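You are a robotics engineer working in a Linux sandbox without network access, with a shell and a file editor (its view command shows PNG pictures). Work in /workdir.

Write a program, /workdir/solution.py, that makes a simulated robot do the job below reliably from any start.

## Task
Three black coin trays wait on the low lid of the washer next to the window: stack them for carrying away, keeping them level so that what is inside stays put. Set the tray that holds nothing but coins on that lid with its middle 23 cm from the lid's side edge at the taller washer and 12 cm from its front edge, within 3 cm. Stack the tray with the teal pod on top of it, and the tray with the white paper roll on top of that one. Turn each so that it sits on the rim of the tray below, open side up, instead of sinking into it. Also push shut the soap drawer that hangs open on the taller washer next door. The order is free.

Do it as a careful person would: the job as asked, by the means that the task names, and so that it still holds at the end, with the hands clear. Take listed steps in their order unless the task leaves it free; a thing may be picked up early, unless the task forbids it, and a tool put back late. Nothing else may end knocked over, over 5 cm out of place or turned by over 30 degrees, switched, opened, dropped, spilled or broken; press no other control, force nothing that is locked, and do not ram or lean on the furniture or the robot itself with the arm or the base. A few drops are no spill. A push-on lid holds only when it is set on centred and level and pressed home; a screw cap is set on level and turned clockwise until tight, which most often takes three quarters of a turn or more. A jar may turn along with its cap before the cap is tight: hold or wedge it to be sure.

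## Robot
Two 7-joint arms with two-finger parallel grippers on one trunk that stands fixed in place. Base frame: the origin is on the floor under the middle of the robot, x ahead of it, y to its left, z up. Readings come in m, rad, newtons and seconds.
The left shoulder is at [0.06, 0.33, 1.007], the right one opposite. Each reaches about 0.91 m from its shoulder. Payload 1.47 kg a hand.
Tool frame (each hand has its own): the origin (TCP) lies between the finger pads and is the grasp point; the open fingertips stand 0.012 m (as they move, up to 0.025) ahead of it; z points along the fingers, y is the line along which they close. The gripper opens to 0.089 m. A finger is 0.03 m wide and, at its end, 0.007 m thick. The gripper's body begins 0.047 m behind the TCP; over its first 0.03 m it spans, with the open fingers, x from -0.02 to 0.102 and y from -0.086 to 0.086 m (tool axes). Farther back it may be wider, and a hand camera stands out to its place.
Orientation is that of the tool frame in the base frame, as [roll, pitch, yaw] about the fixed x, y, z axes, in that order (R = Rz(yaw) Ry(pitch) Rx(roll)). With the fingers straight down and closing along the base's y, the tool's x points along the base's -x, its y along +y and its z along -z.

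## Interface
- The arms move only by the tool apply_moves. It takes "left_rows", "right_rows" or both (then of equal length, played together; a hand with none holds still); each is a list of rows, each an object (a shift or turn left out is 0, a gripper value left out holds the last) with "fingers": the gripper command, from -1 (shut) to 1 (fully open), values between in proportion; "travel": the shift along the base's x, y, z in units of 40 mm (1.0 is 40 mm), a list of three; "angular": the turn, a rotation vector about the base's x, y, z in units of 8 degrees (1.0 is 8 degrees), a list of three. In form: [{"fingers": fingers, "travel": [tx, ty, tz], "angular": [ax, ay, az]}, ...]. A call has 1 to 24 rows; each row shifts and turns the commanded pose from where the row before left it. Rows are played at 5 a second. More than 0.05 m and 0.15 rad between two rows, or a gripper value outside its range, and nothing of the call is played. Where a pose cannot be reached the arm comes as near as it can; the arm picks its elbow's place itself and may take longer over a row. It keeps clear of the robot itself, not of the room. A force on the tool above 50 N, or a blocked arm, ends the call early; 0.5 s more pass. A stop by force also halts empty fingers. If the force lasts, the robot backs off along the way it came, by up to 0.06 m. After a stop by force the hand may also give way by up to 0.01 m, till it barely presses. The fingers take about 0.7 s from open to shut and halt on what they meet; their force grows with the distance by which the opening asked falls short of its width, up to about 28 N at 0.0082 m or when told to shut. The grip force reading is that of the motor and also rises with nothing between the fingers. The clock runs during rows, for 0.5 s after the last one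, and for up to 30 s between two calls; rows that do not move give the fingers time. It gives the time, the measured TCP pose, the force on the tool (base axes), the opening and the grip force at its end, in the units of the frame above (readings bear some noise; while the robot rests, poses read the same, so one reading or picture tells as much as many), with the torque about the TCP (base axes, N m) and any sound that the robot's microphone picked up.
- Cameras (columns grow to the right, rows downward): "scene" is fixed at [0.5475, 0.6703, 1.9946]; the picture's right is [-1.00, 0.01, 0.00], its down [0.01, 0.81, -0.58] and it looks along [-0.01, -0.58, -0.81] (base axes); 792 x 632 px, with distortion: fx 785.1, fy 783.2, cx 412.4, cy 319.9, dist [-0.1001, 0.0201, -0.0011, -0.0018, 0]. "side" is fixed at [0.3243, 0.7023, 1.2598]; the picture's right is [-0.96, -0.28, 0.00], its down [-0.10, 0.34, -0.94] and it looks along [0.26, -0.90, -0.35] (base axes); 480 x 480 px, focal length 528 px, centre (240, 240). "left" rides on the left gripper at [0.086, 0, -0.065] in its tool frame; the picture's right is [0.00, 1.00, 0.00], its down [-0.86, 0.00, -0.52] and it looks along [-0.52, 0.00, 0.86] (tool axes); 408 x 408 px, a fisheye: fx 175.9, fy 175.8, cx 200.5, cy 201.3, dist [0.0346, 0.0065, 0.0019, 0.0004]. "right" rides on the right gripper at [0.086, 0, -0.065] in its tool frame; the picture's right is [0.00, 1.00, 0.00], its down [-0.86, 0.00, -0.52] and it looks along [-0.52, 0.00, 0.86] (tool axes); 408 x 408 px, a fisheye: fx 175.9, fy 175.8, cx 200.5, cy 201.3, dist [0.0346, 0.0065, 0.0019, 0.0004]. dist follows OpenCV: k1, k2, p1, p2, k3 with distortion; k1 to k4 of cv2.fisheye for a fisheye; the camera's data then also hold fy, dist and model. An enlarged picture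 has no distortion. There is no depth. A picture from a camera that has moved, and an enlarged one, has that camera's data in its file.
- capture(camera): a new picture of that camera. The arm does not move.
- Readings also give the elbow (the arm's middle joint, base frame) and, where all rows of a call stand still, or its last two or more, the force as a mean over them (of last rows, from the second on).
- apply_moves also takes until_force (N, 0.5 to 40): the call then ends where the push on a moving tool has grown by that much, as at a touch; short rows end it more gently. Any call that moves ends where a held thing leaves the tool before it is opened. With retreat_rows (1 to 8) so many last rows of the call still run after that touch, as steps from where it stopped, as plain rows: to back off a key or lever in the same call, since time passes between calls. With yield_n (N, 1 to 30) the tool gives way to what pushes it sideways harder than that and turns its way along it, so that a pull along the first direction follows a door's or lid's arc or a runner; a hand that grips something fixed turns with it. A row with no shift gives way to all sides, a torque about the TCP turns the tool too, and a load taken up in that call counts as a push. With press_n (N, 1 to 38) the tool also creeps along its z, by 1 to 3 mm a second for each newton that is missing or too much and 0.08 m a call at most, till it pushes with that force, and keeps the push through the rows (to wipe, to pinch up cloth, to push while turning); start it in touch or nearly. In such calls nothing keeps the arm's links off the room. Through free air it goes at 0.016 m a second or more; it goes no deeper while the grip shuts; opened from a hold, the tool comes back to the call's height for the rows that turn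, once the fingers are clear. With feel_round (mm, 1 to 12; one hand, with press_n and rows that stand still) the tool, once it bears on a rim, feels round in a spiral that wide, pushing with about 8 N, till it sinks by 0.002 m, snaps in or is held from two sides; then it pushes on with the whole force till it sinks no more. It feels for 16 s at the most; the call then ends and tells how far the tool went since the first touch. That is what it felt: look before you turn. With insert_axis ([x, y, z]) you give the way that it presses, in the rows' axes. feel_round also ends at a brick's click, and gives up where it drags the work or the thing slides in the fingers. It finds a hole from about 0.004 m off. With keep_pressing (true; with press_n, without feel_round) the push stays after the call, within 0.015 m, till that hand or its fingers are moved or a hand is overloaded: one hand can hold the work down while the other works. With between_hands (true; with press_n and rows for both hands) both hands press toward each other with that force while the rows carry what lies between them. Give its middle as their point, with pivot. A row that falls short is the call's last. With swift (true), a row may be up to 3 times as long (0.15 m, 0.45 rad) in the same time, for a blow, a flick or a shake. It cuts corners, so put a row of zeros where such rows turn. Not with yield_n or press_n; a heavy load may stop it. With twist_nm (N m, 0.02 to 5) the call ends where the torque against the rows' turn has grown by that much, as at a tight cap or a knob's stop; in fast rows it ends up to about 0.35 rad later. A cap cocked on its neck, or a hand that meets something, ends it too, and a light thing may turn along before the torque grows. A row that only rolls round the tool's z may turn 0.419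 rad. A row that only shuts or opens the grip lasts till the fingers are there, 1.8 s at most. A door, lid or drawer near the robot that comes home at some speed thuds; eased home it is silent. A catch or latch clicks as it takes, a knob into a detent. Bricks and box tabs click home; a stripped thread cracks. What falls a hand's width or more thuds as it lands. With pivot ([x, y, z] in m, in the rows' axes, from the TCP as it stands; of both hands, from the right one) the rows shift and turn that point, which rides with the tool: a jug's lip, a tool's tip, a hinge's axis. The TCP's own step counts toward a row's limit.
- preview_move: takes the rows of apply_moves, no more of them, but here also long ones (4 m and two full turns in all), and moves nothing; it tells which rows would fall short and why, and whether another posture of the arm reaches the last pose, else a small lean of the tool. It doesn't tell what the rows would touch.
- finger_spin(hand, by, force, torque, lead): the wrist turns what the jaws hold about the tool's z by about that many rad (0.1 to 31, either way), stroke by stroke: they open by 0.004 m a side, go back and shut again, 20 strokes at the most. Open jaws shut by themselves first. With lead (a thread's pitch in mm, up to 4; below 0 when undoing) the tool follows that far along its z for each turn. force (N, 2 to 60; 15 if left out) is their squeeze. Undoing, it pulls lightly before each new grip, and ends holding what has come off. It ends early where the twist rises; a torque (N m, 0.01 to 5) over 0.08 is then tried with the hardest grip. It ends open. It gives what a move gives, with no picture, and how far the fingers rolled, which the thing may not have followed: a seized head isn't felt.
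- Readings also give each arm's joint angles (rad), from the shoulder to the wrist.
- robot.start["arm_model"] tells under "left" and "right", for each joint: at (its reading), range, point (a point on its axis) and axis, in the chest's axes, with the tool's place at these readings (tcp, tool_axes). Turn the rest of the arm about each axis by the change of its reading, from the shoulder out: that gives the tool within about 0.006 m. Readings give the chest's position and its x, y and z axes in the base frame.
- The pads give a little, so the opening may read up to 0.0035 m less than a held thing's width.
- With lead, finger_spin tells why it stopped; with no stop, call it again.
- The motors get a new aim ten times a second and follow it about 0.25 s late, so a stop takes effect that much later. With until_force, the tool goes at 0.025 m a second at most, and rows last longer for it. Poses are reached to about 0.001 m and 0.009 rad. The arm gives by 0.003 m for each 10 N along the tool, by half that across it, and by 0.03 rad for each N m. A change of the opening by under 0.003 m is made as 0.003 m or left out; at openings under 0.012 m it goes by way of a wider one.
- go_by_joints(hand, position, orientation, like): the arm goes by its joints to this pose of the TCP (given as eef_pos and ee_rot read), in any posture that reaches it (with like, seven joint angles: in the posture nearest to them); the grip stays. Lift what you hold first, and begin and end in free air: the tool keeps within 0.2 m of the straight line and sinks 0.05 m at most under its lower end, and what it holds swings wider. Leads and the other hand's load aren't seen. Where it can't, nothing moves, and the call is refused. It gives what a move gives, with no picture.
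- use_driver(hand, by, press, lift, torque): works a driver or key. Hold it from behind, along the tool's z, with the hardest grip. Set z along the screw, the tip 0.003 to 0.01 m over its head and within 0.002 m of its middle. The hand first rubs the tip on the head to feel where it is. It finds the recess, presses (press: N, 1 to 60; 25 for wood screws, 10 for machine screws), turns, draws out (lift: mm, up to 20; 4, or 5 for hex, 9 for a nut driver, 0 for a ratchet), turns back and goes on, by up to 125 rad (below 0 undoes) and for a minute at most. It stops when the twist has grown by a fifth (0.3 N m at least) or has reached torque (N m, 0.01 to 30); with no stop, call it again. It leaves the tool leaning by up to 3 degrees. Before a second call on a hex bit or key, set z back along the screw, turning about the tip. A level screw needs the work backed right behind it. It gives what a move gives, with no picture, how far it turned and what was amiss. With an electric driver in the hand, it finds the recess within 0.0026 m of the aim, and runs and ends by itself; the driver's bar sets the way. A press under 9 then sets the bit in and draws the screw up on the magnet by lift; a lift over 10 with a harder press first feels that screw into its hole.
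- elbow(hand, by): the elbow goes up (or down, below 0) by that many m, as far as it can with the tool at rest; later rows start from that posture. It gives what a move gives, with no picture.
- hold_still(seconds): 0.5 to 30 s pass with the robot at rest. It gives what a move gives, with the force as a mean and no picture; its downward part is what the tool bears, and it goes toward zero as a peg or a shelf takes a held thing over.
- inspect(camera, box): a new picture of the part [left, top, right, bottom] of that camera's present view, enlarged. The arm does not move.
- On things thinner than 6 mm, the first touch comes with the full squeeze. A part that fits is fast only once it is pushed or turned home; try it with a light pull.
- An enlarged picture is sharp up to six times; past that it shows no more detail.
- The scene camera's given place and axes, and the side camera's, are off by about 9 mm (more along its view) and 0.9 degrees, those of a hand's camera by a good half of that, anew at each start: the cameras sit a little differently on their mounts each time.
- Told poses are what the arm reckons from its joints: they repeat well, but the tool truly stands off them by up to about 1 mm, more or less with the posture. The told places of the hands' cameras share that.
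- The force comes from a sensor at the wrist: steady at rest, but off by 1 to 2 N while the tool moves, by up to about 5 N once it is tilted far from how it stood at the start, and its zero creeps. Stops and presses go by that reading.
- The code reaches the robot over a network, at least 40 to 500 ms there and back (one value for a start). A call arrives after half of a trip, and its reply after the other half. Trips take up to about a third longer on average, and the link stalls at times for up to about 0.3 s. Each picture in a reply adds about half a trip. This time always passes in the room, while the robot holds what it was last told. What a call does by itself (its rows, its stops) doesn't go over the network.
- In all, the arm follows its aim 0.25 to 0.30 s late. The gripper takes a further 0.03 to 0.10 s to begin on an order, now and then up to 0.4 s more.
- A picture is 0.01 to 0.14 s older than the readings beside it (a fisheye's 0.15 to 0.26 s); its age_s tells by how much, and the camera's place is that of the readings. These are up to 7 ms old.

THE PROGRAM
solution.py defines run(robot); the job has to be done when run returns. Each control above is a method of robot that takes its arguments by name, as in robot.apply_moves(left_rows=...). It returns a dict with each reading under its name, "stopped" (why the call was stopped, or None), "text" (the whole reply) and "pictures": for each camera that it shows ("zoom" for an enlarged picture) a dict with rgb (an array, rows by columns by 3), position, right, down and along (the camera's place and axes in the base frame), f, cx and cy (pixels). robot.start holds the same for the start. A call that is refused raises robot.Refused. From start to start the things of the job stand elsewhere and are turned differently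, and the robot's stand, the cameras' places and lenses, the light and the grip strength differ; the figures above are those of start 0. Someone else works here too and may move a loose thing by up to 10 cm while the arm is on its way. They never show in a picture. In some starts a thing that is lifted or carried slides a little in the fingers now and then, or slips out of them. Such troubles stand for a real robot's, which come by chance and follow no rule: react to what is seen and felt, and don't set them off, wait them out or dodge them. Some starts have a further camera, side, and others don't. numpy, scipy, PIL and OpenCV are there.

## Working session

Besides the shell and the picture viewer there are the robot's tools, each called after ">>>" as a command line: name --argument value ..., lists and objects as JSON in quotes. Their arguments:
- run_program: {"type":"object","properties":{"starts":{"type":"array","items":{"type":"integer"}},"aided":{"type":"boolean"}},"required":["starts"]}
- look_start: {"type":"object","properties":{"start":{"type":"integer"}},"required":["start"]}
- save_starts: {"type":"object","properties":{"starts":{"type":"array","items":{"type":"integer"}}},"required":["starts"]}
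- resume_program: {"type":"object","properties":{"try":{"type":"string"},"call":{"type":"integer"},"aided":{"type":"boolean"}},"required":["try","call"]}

Start 0 reads:
time: 0.0
left_eef_pos: [0.3745, 0.1143, 1.1726]
left_ee_rot: [3.141, 0.002, 3.141]
left_wrist_force: [0.0, 0.0, 0.0]
left_torque: [0.0, 0.0, 0.0]
left_gripper_width: 0.0887
left_finger_force: 0.1
left_joint angles: [1.056, -0.288, -0.358, 1.721, -0.101, 1.689, -2.44]
left_elbow: [0.058, 0.371, 1.3021]
right_eef_pos: [0.3354, -0.2025, 1.23]
right_ee_rot: [3.14, 0.0, 3.14]
right_wrist_force: [0.0, 0.0, 0.0]
right_torque: [0.0, 0.0, 0.0]
right_gripper_width: 0.0887
right_finger_force: 0.0
right_joint angles: [1.325, -0.541, -0.511, 1.665, -0.274, 1.944, -2.367]
right_elbow: [0.0581, -0.4439, 1.282]
chest position: [0.0, 0.0002, 1.0071]
chest axes: [[1.0, -0.0002, 0.0], [0.0002, 1.0, 0.0], [0.0, 0.0, 1.0]]
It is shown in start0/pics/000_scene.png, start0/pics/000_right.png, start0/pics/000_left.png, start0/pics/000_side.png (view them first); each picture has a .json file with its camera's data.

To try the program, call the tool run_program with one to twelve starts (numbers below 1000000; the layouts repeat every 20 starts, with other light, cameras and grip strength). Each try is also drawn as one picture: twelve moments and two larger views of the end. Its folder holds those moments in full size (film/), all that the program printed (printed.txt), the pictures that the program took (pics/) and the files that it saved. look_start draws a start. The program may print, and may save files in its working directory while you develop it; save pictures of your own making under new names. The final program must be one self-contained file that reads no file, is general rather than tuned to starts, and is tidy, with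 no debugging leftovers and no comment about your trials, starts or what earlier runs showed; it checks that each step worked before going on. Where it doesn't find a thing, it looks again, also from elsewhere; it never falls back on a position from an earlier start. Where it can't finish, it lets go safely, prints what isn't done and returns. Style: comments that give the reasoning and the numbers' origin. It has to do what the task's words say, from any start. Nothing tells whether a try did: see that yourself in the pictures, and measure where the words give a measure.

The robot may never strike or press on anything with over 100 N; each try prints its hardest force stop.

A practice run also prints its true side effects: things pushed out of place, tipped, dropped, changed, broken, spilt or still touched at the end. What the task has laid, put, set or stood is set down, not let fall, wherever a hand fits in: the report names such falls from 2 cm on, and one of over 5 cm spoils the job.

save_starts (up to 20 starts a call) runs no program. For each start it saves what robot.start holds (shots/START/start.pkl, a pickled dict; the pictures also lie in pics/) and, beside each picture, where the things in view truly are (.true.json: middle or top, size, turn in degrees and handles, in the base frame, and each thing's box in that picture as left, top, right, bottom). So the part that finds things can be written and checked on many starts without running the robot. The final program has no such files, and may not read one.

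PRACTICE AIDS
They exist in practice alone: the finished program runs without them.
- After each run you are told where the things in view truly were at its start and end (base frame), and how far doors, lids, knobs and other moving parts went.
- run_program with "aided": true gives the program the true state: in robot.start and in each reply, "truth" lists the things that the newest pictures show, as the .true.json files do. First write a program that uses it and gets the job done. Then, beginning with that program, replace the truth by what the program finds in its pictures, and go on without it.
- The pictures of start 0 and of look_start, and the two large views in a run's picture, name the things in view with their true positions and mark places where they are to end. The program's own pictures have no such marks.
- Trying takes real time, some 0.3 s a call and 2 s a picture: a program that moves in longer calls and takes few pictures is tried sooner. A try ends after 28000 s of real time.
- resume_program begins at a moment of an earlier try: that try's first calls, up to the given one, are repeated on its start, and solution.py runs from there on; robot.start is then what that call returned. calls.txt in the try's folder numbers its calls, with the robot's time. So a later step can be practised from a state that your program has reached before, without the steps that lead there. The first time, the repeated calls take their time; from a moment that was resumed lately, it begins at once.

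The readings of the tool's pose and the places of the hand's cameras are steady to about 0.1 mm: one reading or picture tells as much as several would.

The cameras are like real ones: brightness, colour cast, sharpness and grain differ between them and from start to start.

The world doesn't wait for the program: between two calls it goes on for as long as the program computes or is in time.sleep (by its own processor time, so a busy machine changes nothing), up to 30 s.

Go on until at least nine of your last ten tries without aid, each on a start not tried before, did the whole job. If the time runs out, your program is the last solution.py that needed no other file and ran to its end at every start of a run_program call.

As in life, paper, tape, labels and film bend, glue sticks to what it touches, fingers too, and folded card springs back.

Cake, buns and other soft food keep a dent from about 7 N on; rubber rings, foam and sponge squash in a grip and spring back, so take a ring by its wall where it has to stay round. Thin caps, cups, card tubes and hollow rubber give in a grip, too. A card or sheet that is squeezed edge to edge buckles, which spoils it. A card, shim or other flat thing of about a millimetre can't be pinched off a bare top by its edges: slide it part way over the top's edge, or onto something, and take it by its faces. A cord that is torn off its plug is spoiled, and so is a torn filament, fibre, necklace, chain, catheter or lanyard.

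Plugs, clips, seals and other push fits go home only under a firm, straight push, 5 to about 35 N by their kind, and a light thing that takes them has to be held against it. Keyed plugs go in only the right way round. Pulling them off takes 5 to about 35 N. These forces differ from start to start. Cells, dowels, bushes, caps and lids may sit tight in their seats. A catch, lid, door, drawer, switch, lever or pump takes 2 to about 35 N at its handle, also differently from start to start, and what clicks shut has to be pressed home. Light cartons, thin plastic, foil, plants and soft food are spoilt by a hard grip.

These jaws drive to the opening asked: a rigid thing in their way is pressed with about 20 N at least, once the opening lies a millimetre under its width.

```bash
cd /workdir; ls -laR . | head -60; cat start0/pics/*.json; nproc; free -g; python3 -c "import cv2, numpy, scipy; print(cv2.__version__, numpy.__version__, scipy.__version__)"
```

```text
.:
total 16
drwxr-xr-x  4 agent agent 4096 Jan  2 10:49 .
drwxr-xr-x 22 root  root  4096 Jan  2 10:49 ..
drwxr-xr-x  2 agent agent 4096 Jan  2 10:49 pics
drwxr-xr-x  3 agent agent 4096 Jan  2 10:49 start0

./pics:
total 8
drwxr-xr-x 2 agent agent 4096 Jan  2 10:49 .
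drwxr-xr-x 4 agent agent 4096 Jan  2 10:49 ..

./start0:
total 12
drwxr-xr-x 3 agent agent 4096 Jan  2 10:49 .
drwxr-xr-x 4 agent agent 4096 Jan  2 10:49 ..
drwxr-xr-x 2 agent agent 4096 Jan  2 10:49 pics

./start0/pics:
total 1376
drwxr-xr-x 2 agent agent   4096 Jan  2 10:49 .
drwxr-xr-x 3 agent agent   4096 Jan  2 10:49 ..
-rw-r--r-- 1 agent agent    267 Jan  1  1970 000_left.json
-rw-r--r-- 1 agent agent 235229 Jan  1  1970 000_left.png
-rw-r--r-- 1 agent agent    272 Jan  1  1970 000_right.json
-rw-r--r-- 1 agent agent 231778 Jan  1  1970 000_right.png
-rw-r--r-- 1 agent agent    275 Jan  1  1970 000_scene.json
-rw-r--r-- 1 agent agent 566329 Jan  1  1970 000_scene.png
-rw-r--r-- 1 agent agent    198 Jan  1  1970 000_side.json
-rw-r--r-- 1 agent agent 343691 Jan  1  1970 000_side.png
{"position": [0.2888, 0.1136, 1.2367], "right": [-0.0017, 1.0, 0.0006], "down": [0.855, 0.001, 0.5185], "along": [0.5185, 0.0014, -0.855], "f": 175.9, "cx": 200.5, "cy": 201.3, "fy": 175.8, "dist": [0.0346, 0.0065, 0.0019, 0.0004], "model": "fisheye", "age_s": 0.244}{"position": [0.2485, -0.2022, 1.2948], "right": [-0.0002, 1.0, 0.0025], "down": [0.8555, -0.0011, 0.5178], "along": [0.5179, 0.0022, -0.8555], "f": 175.9, "cx": 200.5, "cy": 201.3, "fy": 175.8, "dist": [0.0346, 0.0065, 0.0019, 0.0004], "model": "fisheye", "age_s": 0.223}{"position": [0.5475, 0.6703, 1.9946], "right": [-0.9999, 0.01, 0.0], "down": [0.0082, 0.8149, -0.5795], "along": [-0.0058, -0.5795, -0.815], "f": 785.1, "cx": 412.4, "cy": 319.9, "fy": 783.2, "dist": [-0.1001, 0.0201, -0.0011, -0.0018, 0], "model": "radial", "age_s": 0.053}{"position": [0.3243, 0.7023, 1.2598], "right": [-0.9601, -0.2796, 0.0], "down": [-0.098, 0.3366, -0.9365], "along": [0.2618, -0.8992, -0.3506], "f": 527.8, "cx": 240.0, "cy": 240.0, "age_s":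 0.042}2
               total        used        free      shared  buff/cache   available
Mem:               3           0           3           0           0           3
Swap:              0           0           0
4.12.0 2.3.5 1.16.1
```

View /workdir/start0/pics/000_scene.png

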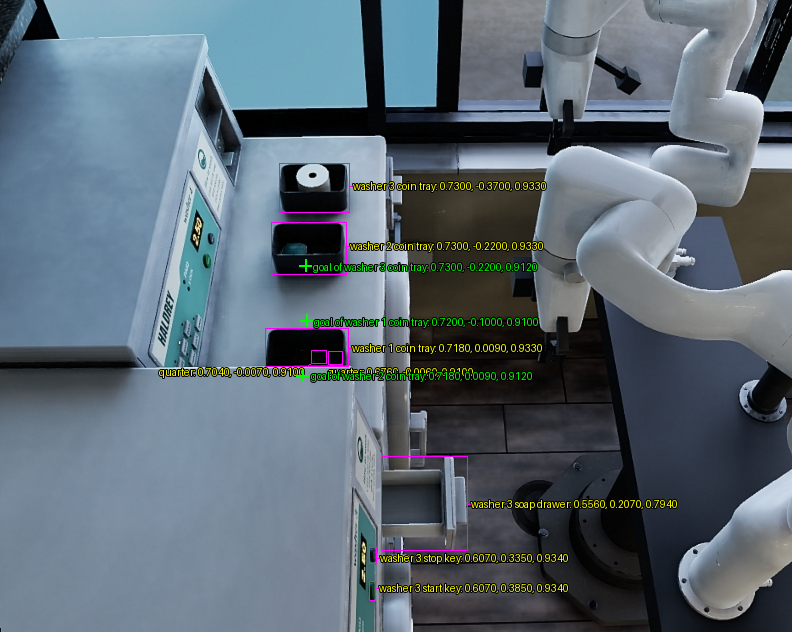

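View /workdir/start0/pics/000_right.png

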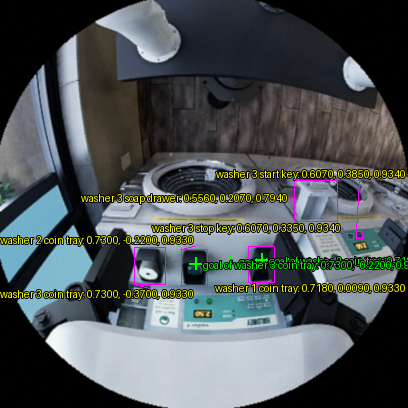

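View /workdir/start0/pics/000_left.png

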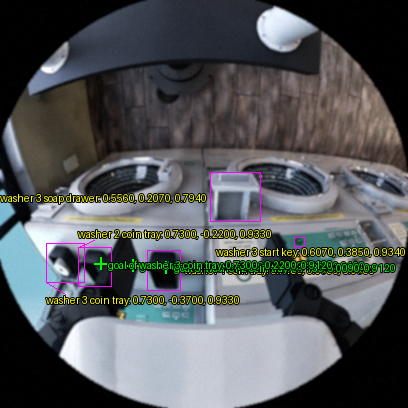

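View /workdir/start0/pics/000_side.png

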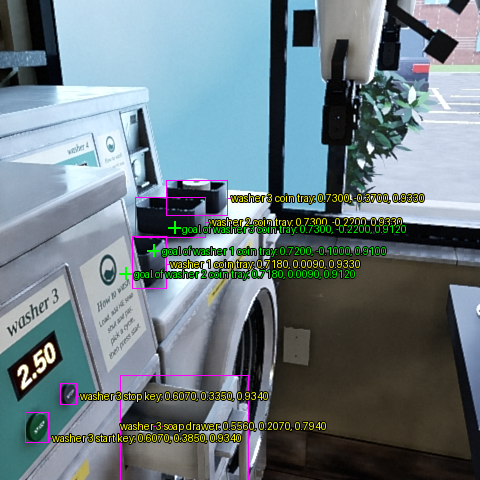

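>>> save_starts --starts '[0,1,2,3,4,5,6,7,8,9,10,11,12,13,14,15,16,17,18,19]'

```text
shots/0: start.pkl, pics/000_scene.true.json, pics/000_right.true.json, pics/000_left.true.json, pics/000_side.true.json
shots/1: start.pkl, pics/000_scene.true.json, pics/000_right.true.json, pics/000_left.true.json, pics/000_side.true.json
shots/2: start.pkl, pics/000_scene.true.json, pics/000_right.true.json, pics/000_left.true.json, pics/000_side.true.json
shots/3: start.pkl, pics/000_scene.true.json, pics/000_right.true.json, pics/000_left.true.json, pics/000_side.true.json
shots/4: start.pkl, pics/000_scene.true.json, pics/000_right.true.json, pics/000_left.true.json, pics/000_side.true.json
shots/5: start.pkl, pics/000_scene.true.json, pics/000_right.true.json, pics/000_left.true.json, pics/000_side.true.json
shots/6: start.pkl, pics/000_scene.true.json, pics/000_right.true.json, pics/000_left.true.json, pics/000_side.true.json
shots/7: start.pkl, pics/000_scene.true.json, pics/000_right.true.json, pics/000_left.true.json, pics/000_side.true.json
shots/8: start.pkl, pics/000_scene.true.json, pics/000_right.true.json, pics/000_left.true.json, pics/000_side.true.json
shots/9: start.pkl, pics/000_scene.true.json, pics/000_right.true.json, pics/000_left.true.json, pics/000_side.true.json
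shots/10: start.pkl, pics/000_scene.true.json, pics/000_right.true.json, pics/000_left.true.json, pics/000_side.true.json
shots/11: start.pkl, pics/000_scene.true.json, pics/000_right.true.json, pics/000_left.true.json, pics/000_side.true.json
shots/12: start.pkl, pics/000_scene.true.json, pics/000_right.true.json, pics/000_left.true.json, pics/000_side.true.json
shots/13: start.pkl, pics/000_scene.true.json, pics/000_right.true.json, pics/000_left.true.json, pics/000_side.true.json
shots/14: start.pkl, pics/000_scene.true.json, pics/000_right.true.json, pics/000_left.true.json, pics/000_side.true.json
shots/15: start.pkl, pics/000_scene.true.json, pics/000_right.true.json, pics/000_left.true.json, pics/000_side.true.json
shots/16: start.pkl, pics/000_scene.true.json, pics/000_right.true.json, pics/000_left.true.json, pics/000_side.true.json
shots/17: start.pkl, pics/000_scene.true.json, pics/000_right.true.json, pics/000_left.true.json, pics/000_side.true.json
shots/18: start.pkl, pics/000_scene.true.json, pics/000_right.true.json, pics/000_left.true.json, pics/000_side.true.json
shots/19: start.pkl, pics/000_scene.true.json, pics/000_right.true.json, pics/000_left.true.json, pics/000_side.true.json
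```

```bash
cd /workdir; ls shots/0 shots/0/pics; cat shots/0/pics/000_scene.true.json; echo; python3 -c "
import pickle
s=pickle.load(open('shots/0/start.pkl','rb'))
for k,v in s.items():
    if k=='pictures':
        for c,p in v.items(): print(c,{a:(b if a!='rgb' else b.shape) for a,b in p.items()})
    else: print(k,':',v)
"
```

```text
shots/0:
pics
start.pkl

shots/0/pics:
000_left.json
000_left.png
000_left.true.json
000_right.json
000_right.png
000_right.true.json
000_scene.json
000_scene.png
000_scene.true.json
000_side.json
000_side.png
000_side.true.json
{"time_s": 0.0, "things": [{"name": "washer 1 coin tray", "centre": [0.718, 0.009, 0.933], "size": [0.076, 0.124, 0.056], "yaw": -90.0, "tilt": 0, "foot_top_z": [0.905, 0.961], "box": [265, 328, 348, 366]}, {"name": "washer 4 lid", "top": [0.74, -0.211, 0.905], "size": [0.6, 0.24], "yaw": -90.0}, {"name": "washer 2 coin tray", "centre": [0.73, -0.22, 0.933], "size": [0.076, 0.124, 0.056], "yaw": -90.0, "tilt": 0, "foot_top_z": [0.905, 0.961], "box": [271, 222, 346, 274]}, {"name": "washer 3 coin tray", "centre": [0.73, -0.37, 0.933], "size": [0.076, 0.124, 0.056], "yaw": -90.0, "tilt": 0, "foot_top_z": [0.905, 0.961], "box": [279, 163, 349, 212]}, {"name": "washer 3 soap drawer", "centre": [0.556, 0.207, 0.794], "handles": [[0.475, 0.207, 0.81]], "moves": "slides", "axis": [-1.0, 0.0, 0.0], "now": 0.1, "shut_open": [0.0, 0.15], "box": [381, 456, 467, 550]}, {"name": "washer 3 stop key", "centre": [0.607, 0.335, 0.934], "handles": [[0.605, 0.335, 0.934]], "moves": "slides", "axis": [0.99, 0.0, -0.16], "now": -0.0, "shut_open": [0.0, 0.003], "box": [369, 547, 376, 563]}, {"name": "quarter", "centre": [0.676, -0.006, 0.91], "size": [0.024, 0.024, 0.002], "yaw": -108.0, "tilt": 0, "foot_top_z": [0.909, 0.911], "box":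 [328, 351, 342, 364]}, {"name": "washer 3 start key", "centre": [0.607, 0.385, 0.934], "handles": [[0.605, 0.385, 0.934]], "moves": "slides", "axis": [0.99, 0.0, -0.16], "now": -0.0, "shut_open": [0.0, 0.003], "box": [369, 581, 375, 600]}, {"name": "quarter", "centre": [0.704, -0.007, 0.91], "size": [0.024, 0.024, 0.002], "yaw": 57.0, "tilt": 0, "foot_top_z": [0.909, 0.911], "box": [311, 350, 326, 363]}]}
stopped : None
text : time: 0.0
left_eef_pos: [0.3745, 0.1143, 1.1726]
left_ee_rot: [3.141, 0.002, 3.141]
left_wrist_force: [0.0, 0.0, 0.0]
left_torque: [0.0, 0.0, 0.0]
left_gripper_width: 0.0887
left_finger_force: 0.1
left_joint angles: [1.056, -0.288, -0.358, 1.721, -0.101, 1.689, -2.44]
left_elbow: [0.058, 0.371, 1.3021]
right_eef_pos: [0.3354, -0.2025, 1.23]
right_ee_rot: [3.14, 0.0, 3.14]
right_wrist_force: [0.0, 0.0, 0.0]
right_torque: [0.0, 0.0, 0.0]
right_gripper_width: 0.0887
right_finger_force: 0.0
right_joint angles: [1.325, -0.541, -0.511, 1.665, -0.274, 1.944, -2.367]
right_elbow: [0.0581, -0.4439, 1.282]
chest position: [0.0, 0.0002, 1.0071]
chest axes: [[1.0, -0.0002, 0.0], [0.0002, 1.0, 0.0], [0.0, 0.0, 1.0]]
time : 0.0
left_eef_pos : [0.3745, 0.1143, 1.1726]
left_ee_rot : [3.141, 0.002, 3.141]
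left_wrist_force : [0.0, 0.0, 0.0]
left_torque : [0.0, 0.0, 0.0]
left_gripper_width : 0.0887
left_finger_force : 0.1
left_joint angles : [1.056, -0.288, -0.358, 1.721, -0.101, 1.689, -2.44]
left_elbow : [0.058, 0.371, 1.3021]
right_eef_pos : [0.3354, -0.2025, 1.23]
right_ee_rot : [3.14, 0.0, 3.14]
right_wrist_force : [0.0, 0.0, 0.0]
right_torque : [0.0, 0.0, 0.0]
right_gripper_width : 0.0887
right_finger_force : 0.0
right_joint angles : [1.325, -0.541, -0.511, 1.665, -0.274, 1.944, -2.367]
right_elbow : [0.0581, -0.4439, 1.282]
chest position : [0.0, 0.0002, 1.0071]
chest axes : [[1.0, -0.0002, 0.0], [0.0002, 1.0, 0.0], [0.0, 0.0, 1.0]]
scene {'position': array([0.5475, 0.6703, 1.9946]), 'right': array([-0.9999,  0.01  ,  0.    ]), 'down': array([ 0.0082,  0.8149, -0.5795]), 'along': array([-0.0058, -0.5795, -0.815 ]), 'f': 785.1, 'cx': 412.4, 'cy': 319.9, 'fy': 783.2, 'dist': array([-0.1001,  0.0201, -0.0011, -0.0018,  0.    ]), 'model': 'radial', 'age_s': 0.053, 'rgb': (632, 792, 3)}
right {'position': array([ 0.2485, -0.2022,  1.2948]), 'right': array([-2.0e-04,  1.0e+00,  2.5e-03]), 'down': array([ 0.8555, -0.0011,  0.5178]), 'along': array([ 0.5179,  0.0022, -0.8555]), 'f': 175.9, 'cx': 200.5, 'cy': 201.3, 'fy': 175.8, 'dist': array([0.0346, 0.0065, 0.0019, 0.0004]), 'model': 'fisheye', 'age_s': 0.223, 'rgb': (408, 408, 3)}
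left {'position': array([0.2888, 0.1136, 1.2367]), 'right': array([-1.7e-03,  1.0e+00,  6.0e-04]), 'down': array([0.855 , 0.001 , 0.5185]), 'along': array([ 0.5185,  0.0014, -0.855 ]), 'f': 175.9, 'cx': 200.5, 'cy': 201.3, 'fy': 175.8, 'dist': array([0.0346, 0.0065, 0.0019, 0.0004]), 'model': 'fisheye', 'age_s': 0.244, 'rgb': (408, 408, 3)}
side {'position': array([0.3243, 0.7023, 1.2598]), 'right': array([-0.9601, -0.2796,  0.    ]), 'down': array([-0.098 ,  0.3366, -0.9365]), 'along': array([ 0.2618, -0.8992, -0.3506]), 'f': 527.8, 'cx': 240.0, 'cy': 240.0, 'age_s': 0.042, 'rgb': (480, 480, 3)}
arm_model : {'left': {'at': [1.05627, -0.28833, -0.35762, 1.72142, -0.10088, 1.6893, -2.44067], 'range': [[-3.05433, 3.05433], [-2.02458, 2.05949], [-3.05433, 3.05433], [-0.05236, 3.15905], [-3.05433, 3.05433], [-1.65806, 3.10669], [-3.05433, 3.05433]], 'point': [[0.06, 0.33, 0.0], [0.06, 0.33, 0.0], [0.019, 0.4025, 0.2809], [0.0582, 0.3705, 0.2949], [0.3162, 0.1633, 0.4124], [0.3162, 0.1633, 0.4124], [0.3745, 0.1143, 0.3155]], 'axis': [[0.0, 0.0, -1.0], [0.8705, 0.4921, 0.0], [0.1399, -0.2475, -0.9587], [0.6503, 0.7531, -0.0995], [-0.7592, 0.6397, -0.1195], [0.6443, 0.7648, 0.0005], [-0.0013, 0.0005, 1.0]], 'slides': [False, False, False, False, False, False, False], 'tcp': [0.3746, 0.1142, 0.1657], 'tool_axes': [[-1.0, -0.0008, -0.0013], [-0.0008, 1.0, -0.0005], [0.0013, -0.0005, -1.0]]}, 'right': {'at': [1.32488, -0.54053, -0.51208, 1.66504, -0.27384, 1.94412, -2.36719], 'range': [[-3.05433, 3.05433], [-2.02458, 2.05949], [-3.05433, 3.05433], [-0.05236, 3.15905], [-3.05433, 3.05433], [-1.65806, 3.10669], [-3.05433, 3.05433]], 'point': [[0.06, -0.33, 0.0], [0.06, -0.33, 0.0], [0.0233, -0.4762, 0.2512], [0.0578, -0.4444, 0.2748], [0.2811, -0.2559, 0.4695], [0.2811, -0.2559, 0.4695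], [0.3355, -0.2027, 0.3726]], 'axis': [[0.0, 0.0, 1.0], [-0.9699, 0.2435, 0.0], [-0.1253, -0.499, 0.8575], [-0.7432, 0.6198, 0.2521], [0.6661, 0.65, 0.3658], [-0.6985, 0.7156, 0.0005], [0.0005, 0.0011, -1.0]], 'slides': [False, False, False, False, False, False, False], 'tcp': [0.3356, -0.2025, 0.2228], 'tool_axes': [[-1.0, 0.0011, -0.0005], [0.0011, 1.0, 0.0011], [0.0005, 0.0011, -1.0]]}}
```

```bash
cd /workdir; python3 -c "
import pickle,json,glob
for i in range(20):
    s=pickle.load(open(f'shots/{i}/start.pkl','rb'))
    print('==',i,list(s['pictures']), s['left_eef_pos'], s['right_eef_pos'], s['chest position'], s['pictures']['scene']['position'], s['pictures']['scene']['along'])
    t=json.load(open(f'shots/{i}/pics/000_scene.true.json'))
    for x in (t if isinstance(t,list) else t.get('things',t)):
        print('   ',x)
" | cut -c1-260 | head -80
```

```text
== 0 ['scene', 'right', 'left', 'side'] [0.3745, 0.1143, 1.1726] [0.3354, -0.2025, 1.23] [0.0, 0.0002, 1.0071] [0.5475 0.6703 1.9946] [-0.0058 -0.5795 -0.815 ]
    {'name': 'washer 1 coin tray', 'centre': [0.718, 0.009, 0.933], 'size': [0.076, 0.124, 0.056], 'yaw': -90.0, 'tilt': 0, 'foot_top_z': [0.905, 0.961], 'box': [265, 328, 348, 366]}
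    {'name': 'washer 4 lid', 'top': [0.74, -0.211, 0.905], 'size': [0.6, 0.24], 'yaw': -90.0}
    {'name': 'washer 2 coin tray', 'centre': [0.73, -0.22, 0.933], 'size': [0.076, 0.124, 0.056], 'yaw': -90.0, 'tilt': 0, 'foot_top_z': [0.905, 0.961], 'box': [271, 222, 346, 274]}
    {'name': 'washer 3 coin tray', 'centre': [0.73, -0.37, 0.933], 'size': [0.076, 0.124, 0.056], 'yaw': -90.0, 'tilt': 0, 'foot_top_z': [0.905, 0.961], 'box': [279, 163, 349, 212]}
    {'name': 'washer 3 soap drawer', 'centre': [0.556, 0.207, 0.794], 'handles': [[0.475, 0.207, 0.81]], 'moves': 'slides', 'axis': [-1.0, 0.0, 0.0], 'now': 0.1, 'shut_open': [0.0, 0.15], 'box': [381, 456, 467, 550]}
    {'name': 'washer 3 stop key', 'centre': [0.607, 0.335, 0.934], 'handles': [[0.605, 0.335, 0.934]], 'moves': 'slides', 'axis': [0.99, 0.0, -0.16], 'now': -0.0, 'shut_open': [0.0, 0.003], 'box': [369, 547, 376, 563]}
    {'name': 'quarter', 'centre': [0.676, -0.006, 0.91], 'size': [0.024, 0.024, 0.002], 'yaw': -108.0, 'tilt': 0, 'foot_top_z': [0.909, 0.911], 'box': [328, 351, 342, 364]}
    {'name': 'washer 3 start key', 'centre': [0.607, 0.385, 0.934], 'handles': [[0.605, 0.385, 0.934]], 'moves': 'slides', 'axis': [0.99, 0.0, -0.16], 'now': -0.0, 'shut_open': [0.0, 0.003], 'box': [369, 581, 375, 600]}
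    {'name': 'quarter', 'centre': [0.704, -0.007, 0.91], 'size': [0.024, 0.024, 0.002], 'yaw': 57.0, 'tilt': 0, 'foot_top_z': [0.909, 0.911], 'box': [311, 350, 326, 363]}
== 1 ['scene', 'right', 'left', 'side'] [0.3485, 0.6076, 1.1922] [0.3588, -0.1563, 1.1875] [-0.0001, 0.0, 1.0071] [ 0.6488 -0.2136  2.0269] [-0.1084  0.2506 -0.962 ]
    {'name': 'washer 1 coin tray', 'centre': [0.691, 0.139, 0.933], 'size': [0.076, 0.124, 0.056], 'yaw': -90.0, 'tilt': 0, 'foot_top_z': [0.905, 0.961], 'box': [442, 300, 495, 344]}
    {'name': 'washer 4 lid', 'top': [0.69, -0.161, 0.905], 'size': [0.6, 0.24], 'yaw': -90.0}
    {'name': 'washer 2 coin tray', 'centre': [0.68, -0.17, 0.933], 'size': [0.076, 0.124, 0.056], 'yaw': -90.0, 'tilt': 0, 'foot_top_z': [0.905, 0.961], 'box': [394, 407, 449, 452]}
    {'name': 'washer 3 coin tray', 'centre': [0.68, -0.32, 0.933], 'size': [0.076, 0.124, 0.056], 'yaw': -90.0, 'tilt': 0, 'foot_top_z': [0.905, 0.961], 'box': [369, 463, 426, 512]}
    {'name': 'washer 3 soap drawer', 'centre': [0.506, 0.257, 0.794], 'handles': [[0.425, 0.257, 0.81]], 'moves': 'slides', 'axis': [-1.0, 0.0, 0.0], 'now': 0.1, 'shut_open': [0.0, 0.15], 'box': [388, 247, 438, 298]}
    {'name': 'washer 3 cold key', 'centre': [0.561, 0.594, 0.959], 'handles': [[0.559, 0.594, 0.96]], 'moves': 'slides', 'axis': [0.99, 0.0, -0.16], 'now': -0.0, 'shut_open': [0.0, 0.003]}
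    {'name': 'washer 3 warm key', 'centre': [0.561, 0.628, 0.959], 'handles': [[0.559, 0.628, 0.96]], 'moves': 'slides', 'axis': [0.99, 0.0, -0.16], 'now': -0.0, 'shut_open': [0.0, 0.003]}
    {'name': 'washer 3 hot key', 'centre': [0.561, 0.662, 0.959], 'handles': [[0.559, 0.662, 0.96]], 'moves': 'slides', 'axis': [0.99, 0.0, -0.16], 'now': -0.0, 'shut_open': [0.0, 0.003]}
    {'name': 'washer 3 quick key', 'centre': [0.556, 0.594, 0.927], 'handles': [[0.554, 0.594, 0.927]], 'moves': 'slides', 'axis': [0.99, 0.0, -0.16], 'now': -0.0, 'shut_open': [0.0, 0.003]}
    {'name': 'washer 3 gentle key', 'centre': [0.556, 0.628, 0.927], 'handles': [[0.554, 0.628, 0.927]], 'moves': 'slides', 'axis': [0.99, 0.0, -0.16], 'now': -0.0, 'shut_open': [0.0, 0.003]}
    {'name': 'washer 3 rinse key', 'centre': [0.556, 0.56, 0.927], 'handles': [[0.554, 0.56, 0.927]], 'moves': 'slides', 'axis': [0.99, 0.0, -0.16], 'now': -0.0, 'shut_open': [0.0, 0.003]}
    {'name': 'washer 3 normal key', 'centre': [0.556, 0.662, 0.927], 'handles': [[0.554, 0.662, 0.927]], 'moves': 'slides', 'axis': [0.99, 0.0, -0.16], 'now': -0.0, 'shut_open': [0.0, 0.003]}
    {'name': 'washer 3 start key', 'centre': [0.557, 0.435, 0.934], 'handles': [[0.555, 0.435, 0.934]], 'moves': 'slides', 'axis': [0.99, 0.0, -0.16], 'now': -0.0, 'shut_open': [0.0, 0.003]}
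    {'name': 'washer 3 vault lock', 'centre': [0.59, 0.775, 0.93], 'moves': 'turns', 'axis': [1.0, 0.0, 0.0], 'pivot': [0.577, 0.775, 0.93], 'now': 0.0, 'shut_open': [0.0, 90.0]}
    {'name': 'dollar coin', 'centre': [0.638, -0.154, 0.91], 'size': [0.026, 0.026, 0.002], 'yaw': 17.0, 'tilt': 0, 'foot_top_z': [0.909, 0.911], 'box': [403, 413, 413, 423]}
    {'name': 'quarter', 'centre': [0.638, -0.186, 0.91], 'size': [0.024, 0.024, 0.002], 'yaw': -57.0, 'tilt': 0, 'foot_top_z': [0.909, 0.911], 'box': [398, 425, 408, 434]}
== 2 ['scene', 'right', 'left', 'side'] [0.3565, 0.1616, 1.2346] [0.3728, -0.1228, 1.2075] [0.0001, -0.0002, 1.0069] [ 0.7908 -0.135   1.8949] [-0.2539  0.077  -0.9642]
    {'name': 'washer 1 coin tray', 'centre': [0.679, 0.087, 0.933], 'size': [0.076, 0.124, 0.056], 'yaw': -90.0, 'tilt': 0, 'foot_top_z': [0.905, 0.961], 'box': [494, 332, 565, 419]}
    {'name': 'washer 4 lid', 'top': [0.69, -0.161, 0.905], 'size': [0.6, 0.24], 'yaw': -90.0}
    {'name': 'washer 2 coin tray', 'centre': [0.68, -0.17, 0.933], 'size': [0.076, 0.124, 0.056], 'yaw': -90.0, 'tilt': 0, 'foot_top_z': [0.905, 0.961], 'box': [344, 378, 410, 466]}
    {'name': 'washer 3 coin tray', 'centre': [0.68, -0.32, 0.933], 'size': [0.076, 0.124, 0.056], 'yaw': -90.0, 'tilt': 0, 'foot_top_z': [0.905, 0.961], 'box': [251, 405, 320, 494]}
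    {'name': 'washer 3 soap drawer', 'centre': [0.506, 0.257, 0.794], 'handles': [[0.425, 0.257, 0.81]], 'moves': 'slides', 'axis': [-1.0, 0.0, 0.0], 'now': 0.1, 'shut_open': [0.0, 0.15], 'box': [522, 229, 593, 300]}
    {'name': 'dollar coin', 'centre': [0.638, -0.154, 0.91], 'size': [0.026, 0.026, 0.002], 'yaw': 17.0, 'tilt': 0, 'foot_top_z': [0.909, 0.911], 'box': [372, 389, 388, 405]}
    {'name': 'quarter', 'centre': [0.638, -0.186, 0.91], 'size': [0.024, 0.024, 0.002], 'yaw': -57.0, 'tilt': 0, 'foot_top_z': [0.909, 0.911], 'box': [355, 395, 369, 410]}
    {'name': 'quarter', 'centre': [0.666, -0.155, 0.91], 'size': [0.024, 0.024, 0.002], 'yaw': 172.0, 'tilt': 0, 'foot_top_z': [0.909, 0.911], 'box': [378, 406, 392, 421]}
    {'name': 'quarter', 'centre': [0.666, -0.185, 0.91], 'size': [0.024, 0.024, 0.002], 'yaw': -70.0, 'tilt': 0, 'foot_top_z': [0.909, 0.911], 'box': [360, 411, 374, 426]}
    {'name': 'washer 3 stop key', 'centre': [0.557, 0.385, 0.934], 'handles': [[0.555, 0.385, 0.934]], 'moves': 'slides', 'axis': [0.99, 0.0, -0.16], 'now': -0.0, 'shut_open': [0.0, 0.003]}
    {'name': 'dollar coin', 'centre': [0.637, 0.102, 0.91], 'size': [0.026, 0.026, 0.002], 'yaw': -108.0, 'tilt': 0, 'foot_top_z': [0.909, 0.911], 'box': [518, 345, 534, 361]}
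    {'name': 'dollar coin', 'centre': [0.638, -0.304, 0.91], 'size': [0.026, 0.026, 0.002], 'yaw': -5.0, 'tilt': 0, 'foot_top_z': [0.909, 0.911], 'box': [285, 415, 301, 431]}
    {'name': 'quarter', 'centre': [0.637, 0.072, 0.91], 'size': [0.024, 0.024, 0.002], 'yaw': -108.0, 'tilt': 0, 'foot_top_z': [0.909, 0.911], 'box': [502, 351, 516, 365]}
    {'name': 'quarter', 'centre': [0.694, -0.154, 0.91], 'size': [0.024, 0.024, 0.002], 'yaw': 147.0, 'tilt': 0, 'foot_top_z': [0.909, 0.911], 'box': [384, 422, 397, 432]}
    {'name': 'dollar coin', 'centre': [0.694, -0.186, 0.91], 'size': [0.026, 0.026, 0.002], 'yaw': -36.0, 'tilt': 0, 'foot_top_z': [0.909, 0.911], 'box': [363, 427, 374, 442]}
    {'name': 'detergent pod', 'centre': [0.71, -0.17, 0.92], 'size': [0.043, 0.043, 0.019], 'yaw': -90.0, 'tilt': 1, 'foot_top_z': [0.911, 0.93], 'box': [366, 424, 400, 459]}
== 3 ['scene', 'right', 'left', 'side'] [0.3314, 0.6244, 1.1589] [0.3815, -0.0889, 1.1449] [0.0, -0.0, 1.0069] [-0.2192  0.8553  1.8574] [ 0.5852 -0.5324 -0.6116]
    {'name': 'washer 1 coin tray', 'centre': [0.712, 0.154, 0.933], 'size': [0.076, 0.124, 0.056], 'yaw': -90.0, 'tilt': 0, 'foot_top_z': [0.905, 0.961], 'box': [359, 291, 407, 354]}
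    {'name': 'washer 4 lid', 'top': [0.74, -0.111, 0.905], 'size': [0.6, 0.24], 'yaw': -90.0}
    {'name': 'washer 2 coin tray', 'centre': [0.73, -0.12, 0.933], 'size': [0.076, 0.124, 0.056], 'yaw': -90.0, 'tilt': 0, 'foot_top_z': [0.905, 0.961], 'box': [438, 235, 502, 292]}
    {'name': 'washer 3 coin tray', 'centre': [0.73, -0.27, 0.933], 'size': [0.076, 0.124, 0.056], 'yaw': -90.0, 'tilt': 0, 'foot_top_z': [0.905, 0.961], 'box': [487, 211, 550, 265]}
    {'name': 'washer 3 soap drawer', 'centre': [0.556, 0.307, 0.794], 'handles': [[0.475, 0.307, 0.81]], 'moves': 'slides', 'axis': [-1.0, 0.0, 0.0], 'now': 0.1, 'shut_open': [0.0, 0.15], 'box': [325, 420, 417, 515]}
    {'name': 'washer 3 cold key', 'centre': [0.611, 0.644, 0.959], 'handles': [[0.609, 0.644, 0.96]], 'moves': 'slides', 'axis': [0.99, 0.0, -0.16], 'now': -0.0, 'shut_open': [0.0, 0.003], 'box': [150, 468, 170, 485]}
    {'name': 'washer 3 warm key', 'centre': [0.611, 0.678, 0.959], 'handles': [[0.609, 0.678, 0.96]], 'moves': 'slides', 'axis': [0.99, 0.0, -0.16], 'now': -0.0, 'shut_open': [0.0, 0.003], 'box': [129, 480, 149, 497]}
    {'name': 'washer 3 hot key', 'centre': [0.611, 0.712, 0.959], 'handles': [[0.609, 0.712, 0.96]], 'moves': 'slides', 'axis': [0.99, 0.0, -0.16], 'now': -0.0, 'shut_open': [0.0, 0.003], 'box': [108, 492, 128, 509]}
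    {'name': 'washer 3 rinse key', 'centre': [0.606, 0.61, 0.927], 'handles': [[0.604, 0.61, 0.927]], 'moves': 'slides', 'axis': [0.99, 0.0, -0.16], 'now': -0.0, 'shut_open': [0.0, 0.003], 'box': [177, 476, 186, 485]}
    {'name': 'washer 3 quick key', 'centre': [0.606, 0.644, 0.927], 'handles': [[0.604, 0.644, 0.927]], 'moves': 'slides', 'axis': [0.99, 0.0, -0.16], 'now': -0.0, 'shut_open': [0.0, 0.003], 'box': [157, 484, 174, 501]}
    {'name': 'washer 3 gentle key', 'centre': [0.606, 0.678, 0.927], 'handles': [[0.604, 0.678, 0.927]], 'moves': 'slides', 'axis': [0.99, 0.0, -0.16], 'now': -0.0, 'shut_open': [0.0, 0.003], 'box': [136, 496, 155, 513]}
    {'name': 'washer 3 normal key', 'centre': [0.606, 0.712, 0.927], 'handles': [[0.604, 0.712, 0.927]], 'moves': 'slides', 'axis': [0.99, 0.0, -0.16], 'now': -0.0, 'shut_open': [0.0, 0.003], 'box': [115, 508, 135, 525]}
    {'name': 'washer 3 start key', 'centre': [0.607, 0.485, 0.934], 'handles': [[0.605, 0.485, 0.934]], 'moves': 'slides', 'axis': [0.99, 0.0, -0.16], 'now': -0.0, 'shut_open': [0.0, 0.003]}
    {'name': 'washer 3 stop key', 'centre': [0.607, 0.435, 0.934], 'handles': [[0.605, 0.435, 0.934]], 'moves': 'slides', 'axis': [0.99, 0.0, -0.16], 'now': -0.0, 'shut_open': [0.0, 0.003]}
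    {'name': 'washer 3 vault lock', 'centre': [0.64, 0.825, 0.93], 'moves': 'turns', 'axis': [1.0, 0.0, 0.0], 'pivot': [0.627, 0.825, 0.93], 'now': 0.0, 'shut_open': [0.0, 90.0], 'box': [38, 540, 54, 555]}
    {'name': 'detergent pod', 'centre': [0.76, -0.12, 0.92], 'size': [0.043, 0.043, 0.019], 'yaw': -90.0, 'tilt': 1, 'foot_top_z': [0.911, 0.93], 'box': [454, 255, 473, 266]}
== 4 ['scene', 'right', 'left', 'side'] [0.3203, -0.0017, 1.2067] [0.4119, -0.4253, 1.2019] [-0.0, -0.0001, 1.007] [0.4828 0.2795 1.6156] [-0.0925 -0.6706 -0.7361]
    {'name': 'washer 1 coin tray', 'centre': [0.555, -0.384, 0.933], 'size': [0.076, 0.124, 0.056], 'yaw': -135.0, 'tilt': 0, 'foot_top_z': [0.905, 0.961], 'box': [249, 268, 348, 363]}
    {'name': 'washer 4 lid', 'top': [0.41, -0.566, 0.905], 'size': [0.6, 0.24], 'yaw': -135.0}
    {'name': 'washer 2 coin tray', 'centre': [0.396, -0.566, 0.933], 'size': [0.076, 0.124, 0.056], 'yaw': -135.0, 'tilt': 0, 'foot_top_z': [0.905, 0.961], 'box': [354, 181, 444, 259]}
    {'name': 'washer 3 coin tray', 'centre': [0.29, -0.672, 0.933], 'size': [0.076, 0.124, 0.056], 'yaw': -135.0, 'tilt': 0, 'foot_top_z': [0.905, 0.961], 'box': [414, 139, 498, 210]}
    {'name': 'washer 3 soap drawer', 'centre': [0.575, -0.14, 0.794], 'handles': [[0.518, -0.083, 0.81]], 'moves': 'slides', 'axis': [-0.71, 0.71, 0.0], 'now': 0.1, 'shut_open': [0.0, 0.15], 'box': [237, 472, 375, 619]}
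    {'name': 'dollar coin', 'centre': [0.378, -0.525, 0.91], 'size': [0.026, 0.026, 0.002], 'yaw': -28.0, 'tilt': 0, 'foot_top_z': [0.909, 0.911]}
    {'name': 'quarter', 'centre': [0.397, -0.545, 0.91], 'size': [0.024, 0.024, 0.002], 'yaw': 127.0, 'tilt': 0, 'foot_top_z': [0.909, 0.911]}
    {'name': 'quarter', 'centre': [0.534, -0.385, 0.91], 'size': [0.024, 0.024, 0.002], 'yaw': 12.0, 'tilt': 0, 'foot_top_z': [0.909, 0.911], 'box': [305, 318, 323, 332]}
    {'name': 'quarter', 'centre': [0.355, -0.547, 0.91], 'size': [0.024, 0.024, 0.002], 'yaw': -102.0, 'tilt': 0, 'foot_top_z': [0.909, 0.911]}
    {'name': 'quarter', 'centre': [0.417, -0.564, 0.91], 'size': [0.024, 0.024, 0.002], 'yaw': 102.0, 'tilt': 0, 'foot_top_z': [0.909, 0.911]}
    {'name': 'dollar coin', 'centre': [0.554, -0.405, 0.91], 'size': [0.026, 0.026, 0.002], 'yaw': 59.0, 'tilt': 0, 'foot_top_z': [0.909, 0.911], 'box': [289, 308, 309, 323]}
    {'name': 'detergent pod', 'centre': [0.417, -0.587, 0.92], 'size': [0.043, 0.043, 0.019], 'yaw': -135.0, 'tilt': 1, 'foot_top_z': [0.911, 0.93], 'box': [374, 207, 403, 224]}
    {'name': 'quarter', 'centre': [0.376, -0.566, 0.91], 'size': [0.024, 0.024, 0.002], 'yaw': -115.0, 'tilt': 0, 'foot_top_z': [0.909, 0.911], 'box': [405, 225, 419, 231]}
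    {'name': 'dollar coin', 'centre': [0.536, -0.343, 0.91], 'size': [0.026, 0.026, 0.002], 'yaw': -153.0, 'tilt': 0, 'foot_top_z': [0.909, 0.911]}
    {'name': 'quarter', 'centre': [0.556, -0.363, 0.91], 'size': [0.024, 0.024, 0.002], 'yaw': 17.0, 'tilt': 0, 'foot_top_z': [0.909, 0.911]}
    {'name': 'dollar coin', 'centre': [0.395, -0.587, 0.91], 'size': [0.026, 0.026, 0.002], 'yaw': -81.0, 'tilt': 0, 'foot_top_z': [0.909, 0.911], 'box': [397, 218, 406, 227]}
== 5 ['scene', 'right', 'left', 'side'] [0.3577, 0.1593, 1.1553] [0.36, -0.1537, 1.1697] [-0.0002, 0.0001, 1.0069] [0.5789 0.4759 1.7246] [-0.1045 -0.5327 -0.8398]
    {'name': 'washer 1 coin tray', 'centre': [0.691, 0.093, 0.933], 'size': [0.076, 0.124, 0.056], 'yaw': -90.0, 'tilt': 0, 'foot_top_z': [0.905, 0.961], 'box': [214, 395, 318, 454]}Traceback (most recent call last):
  File "<string>", line 8, in <module>
    print('   ',x)
    ~~~~~^^^^^^^^^
BrokenPipeError: [Errno 32] Broken pipe
```

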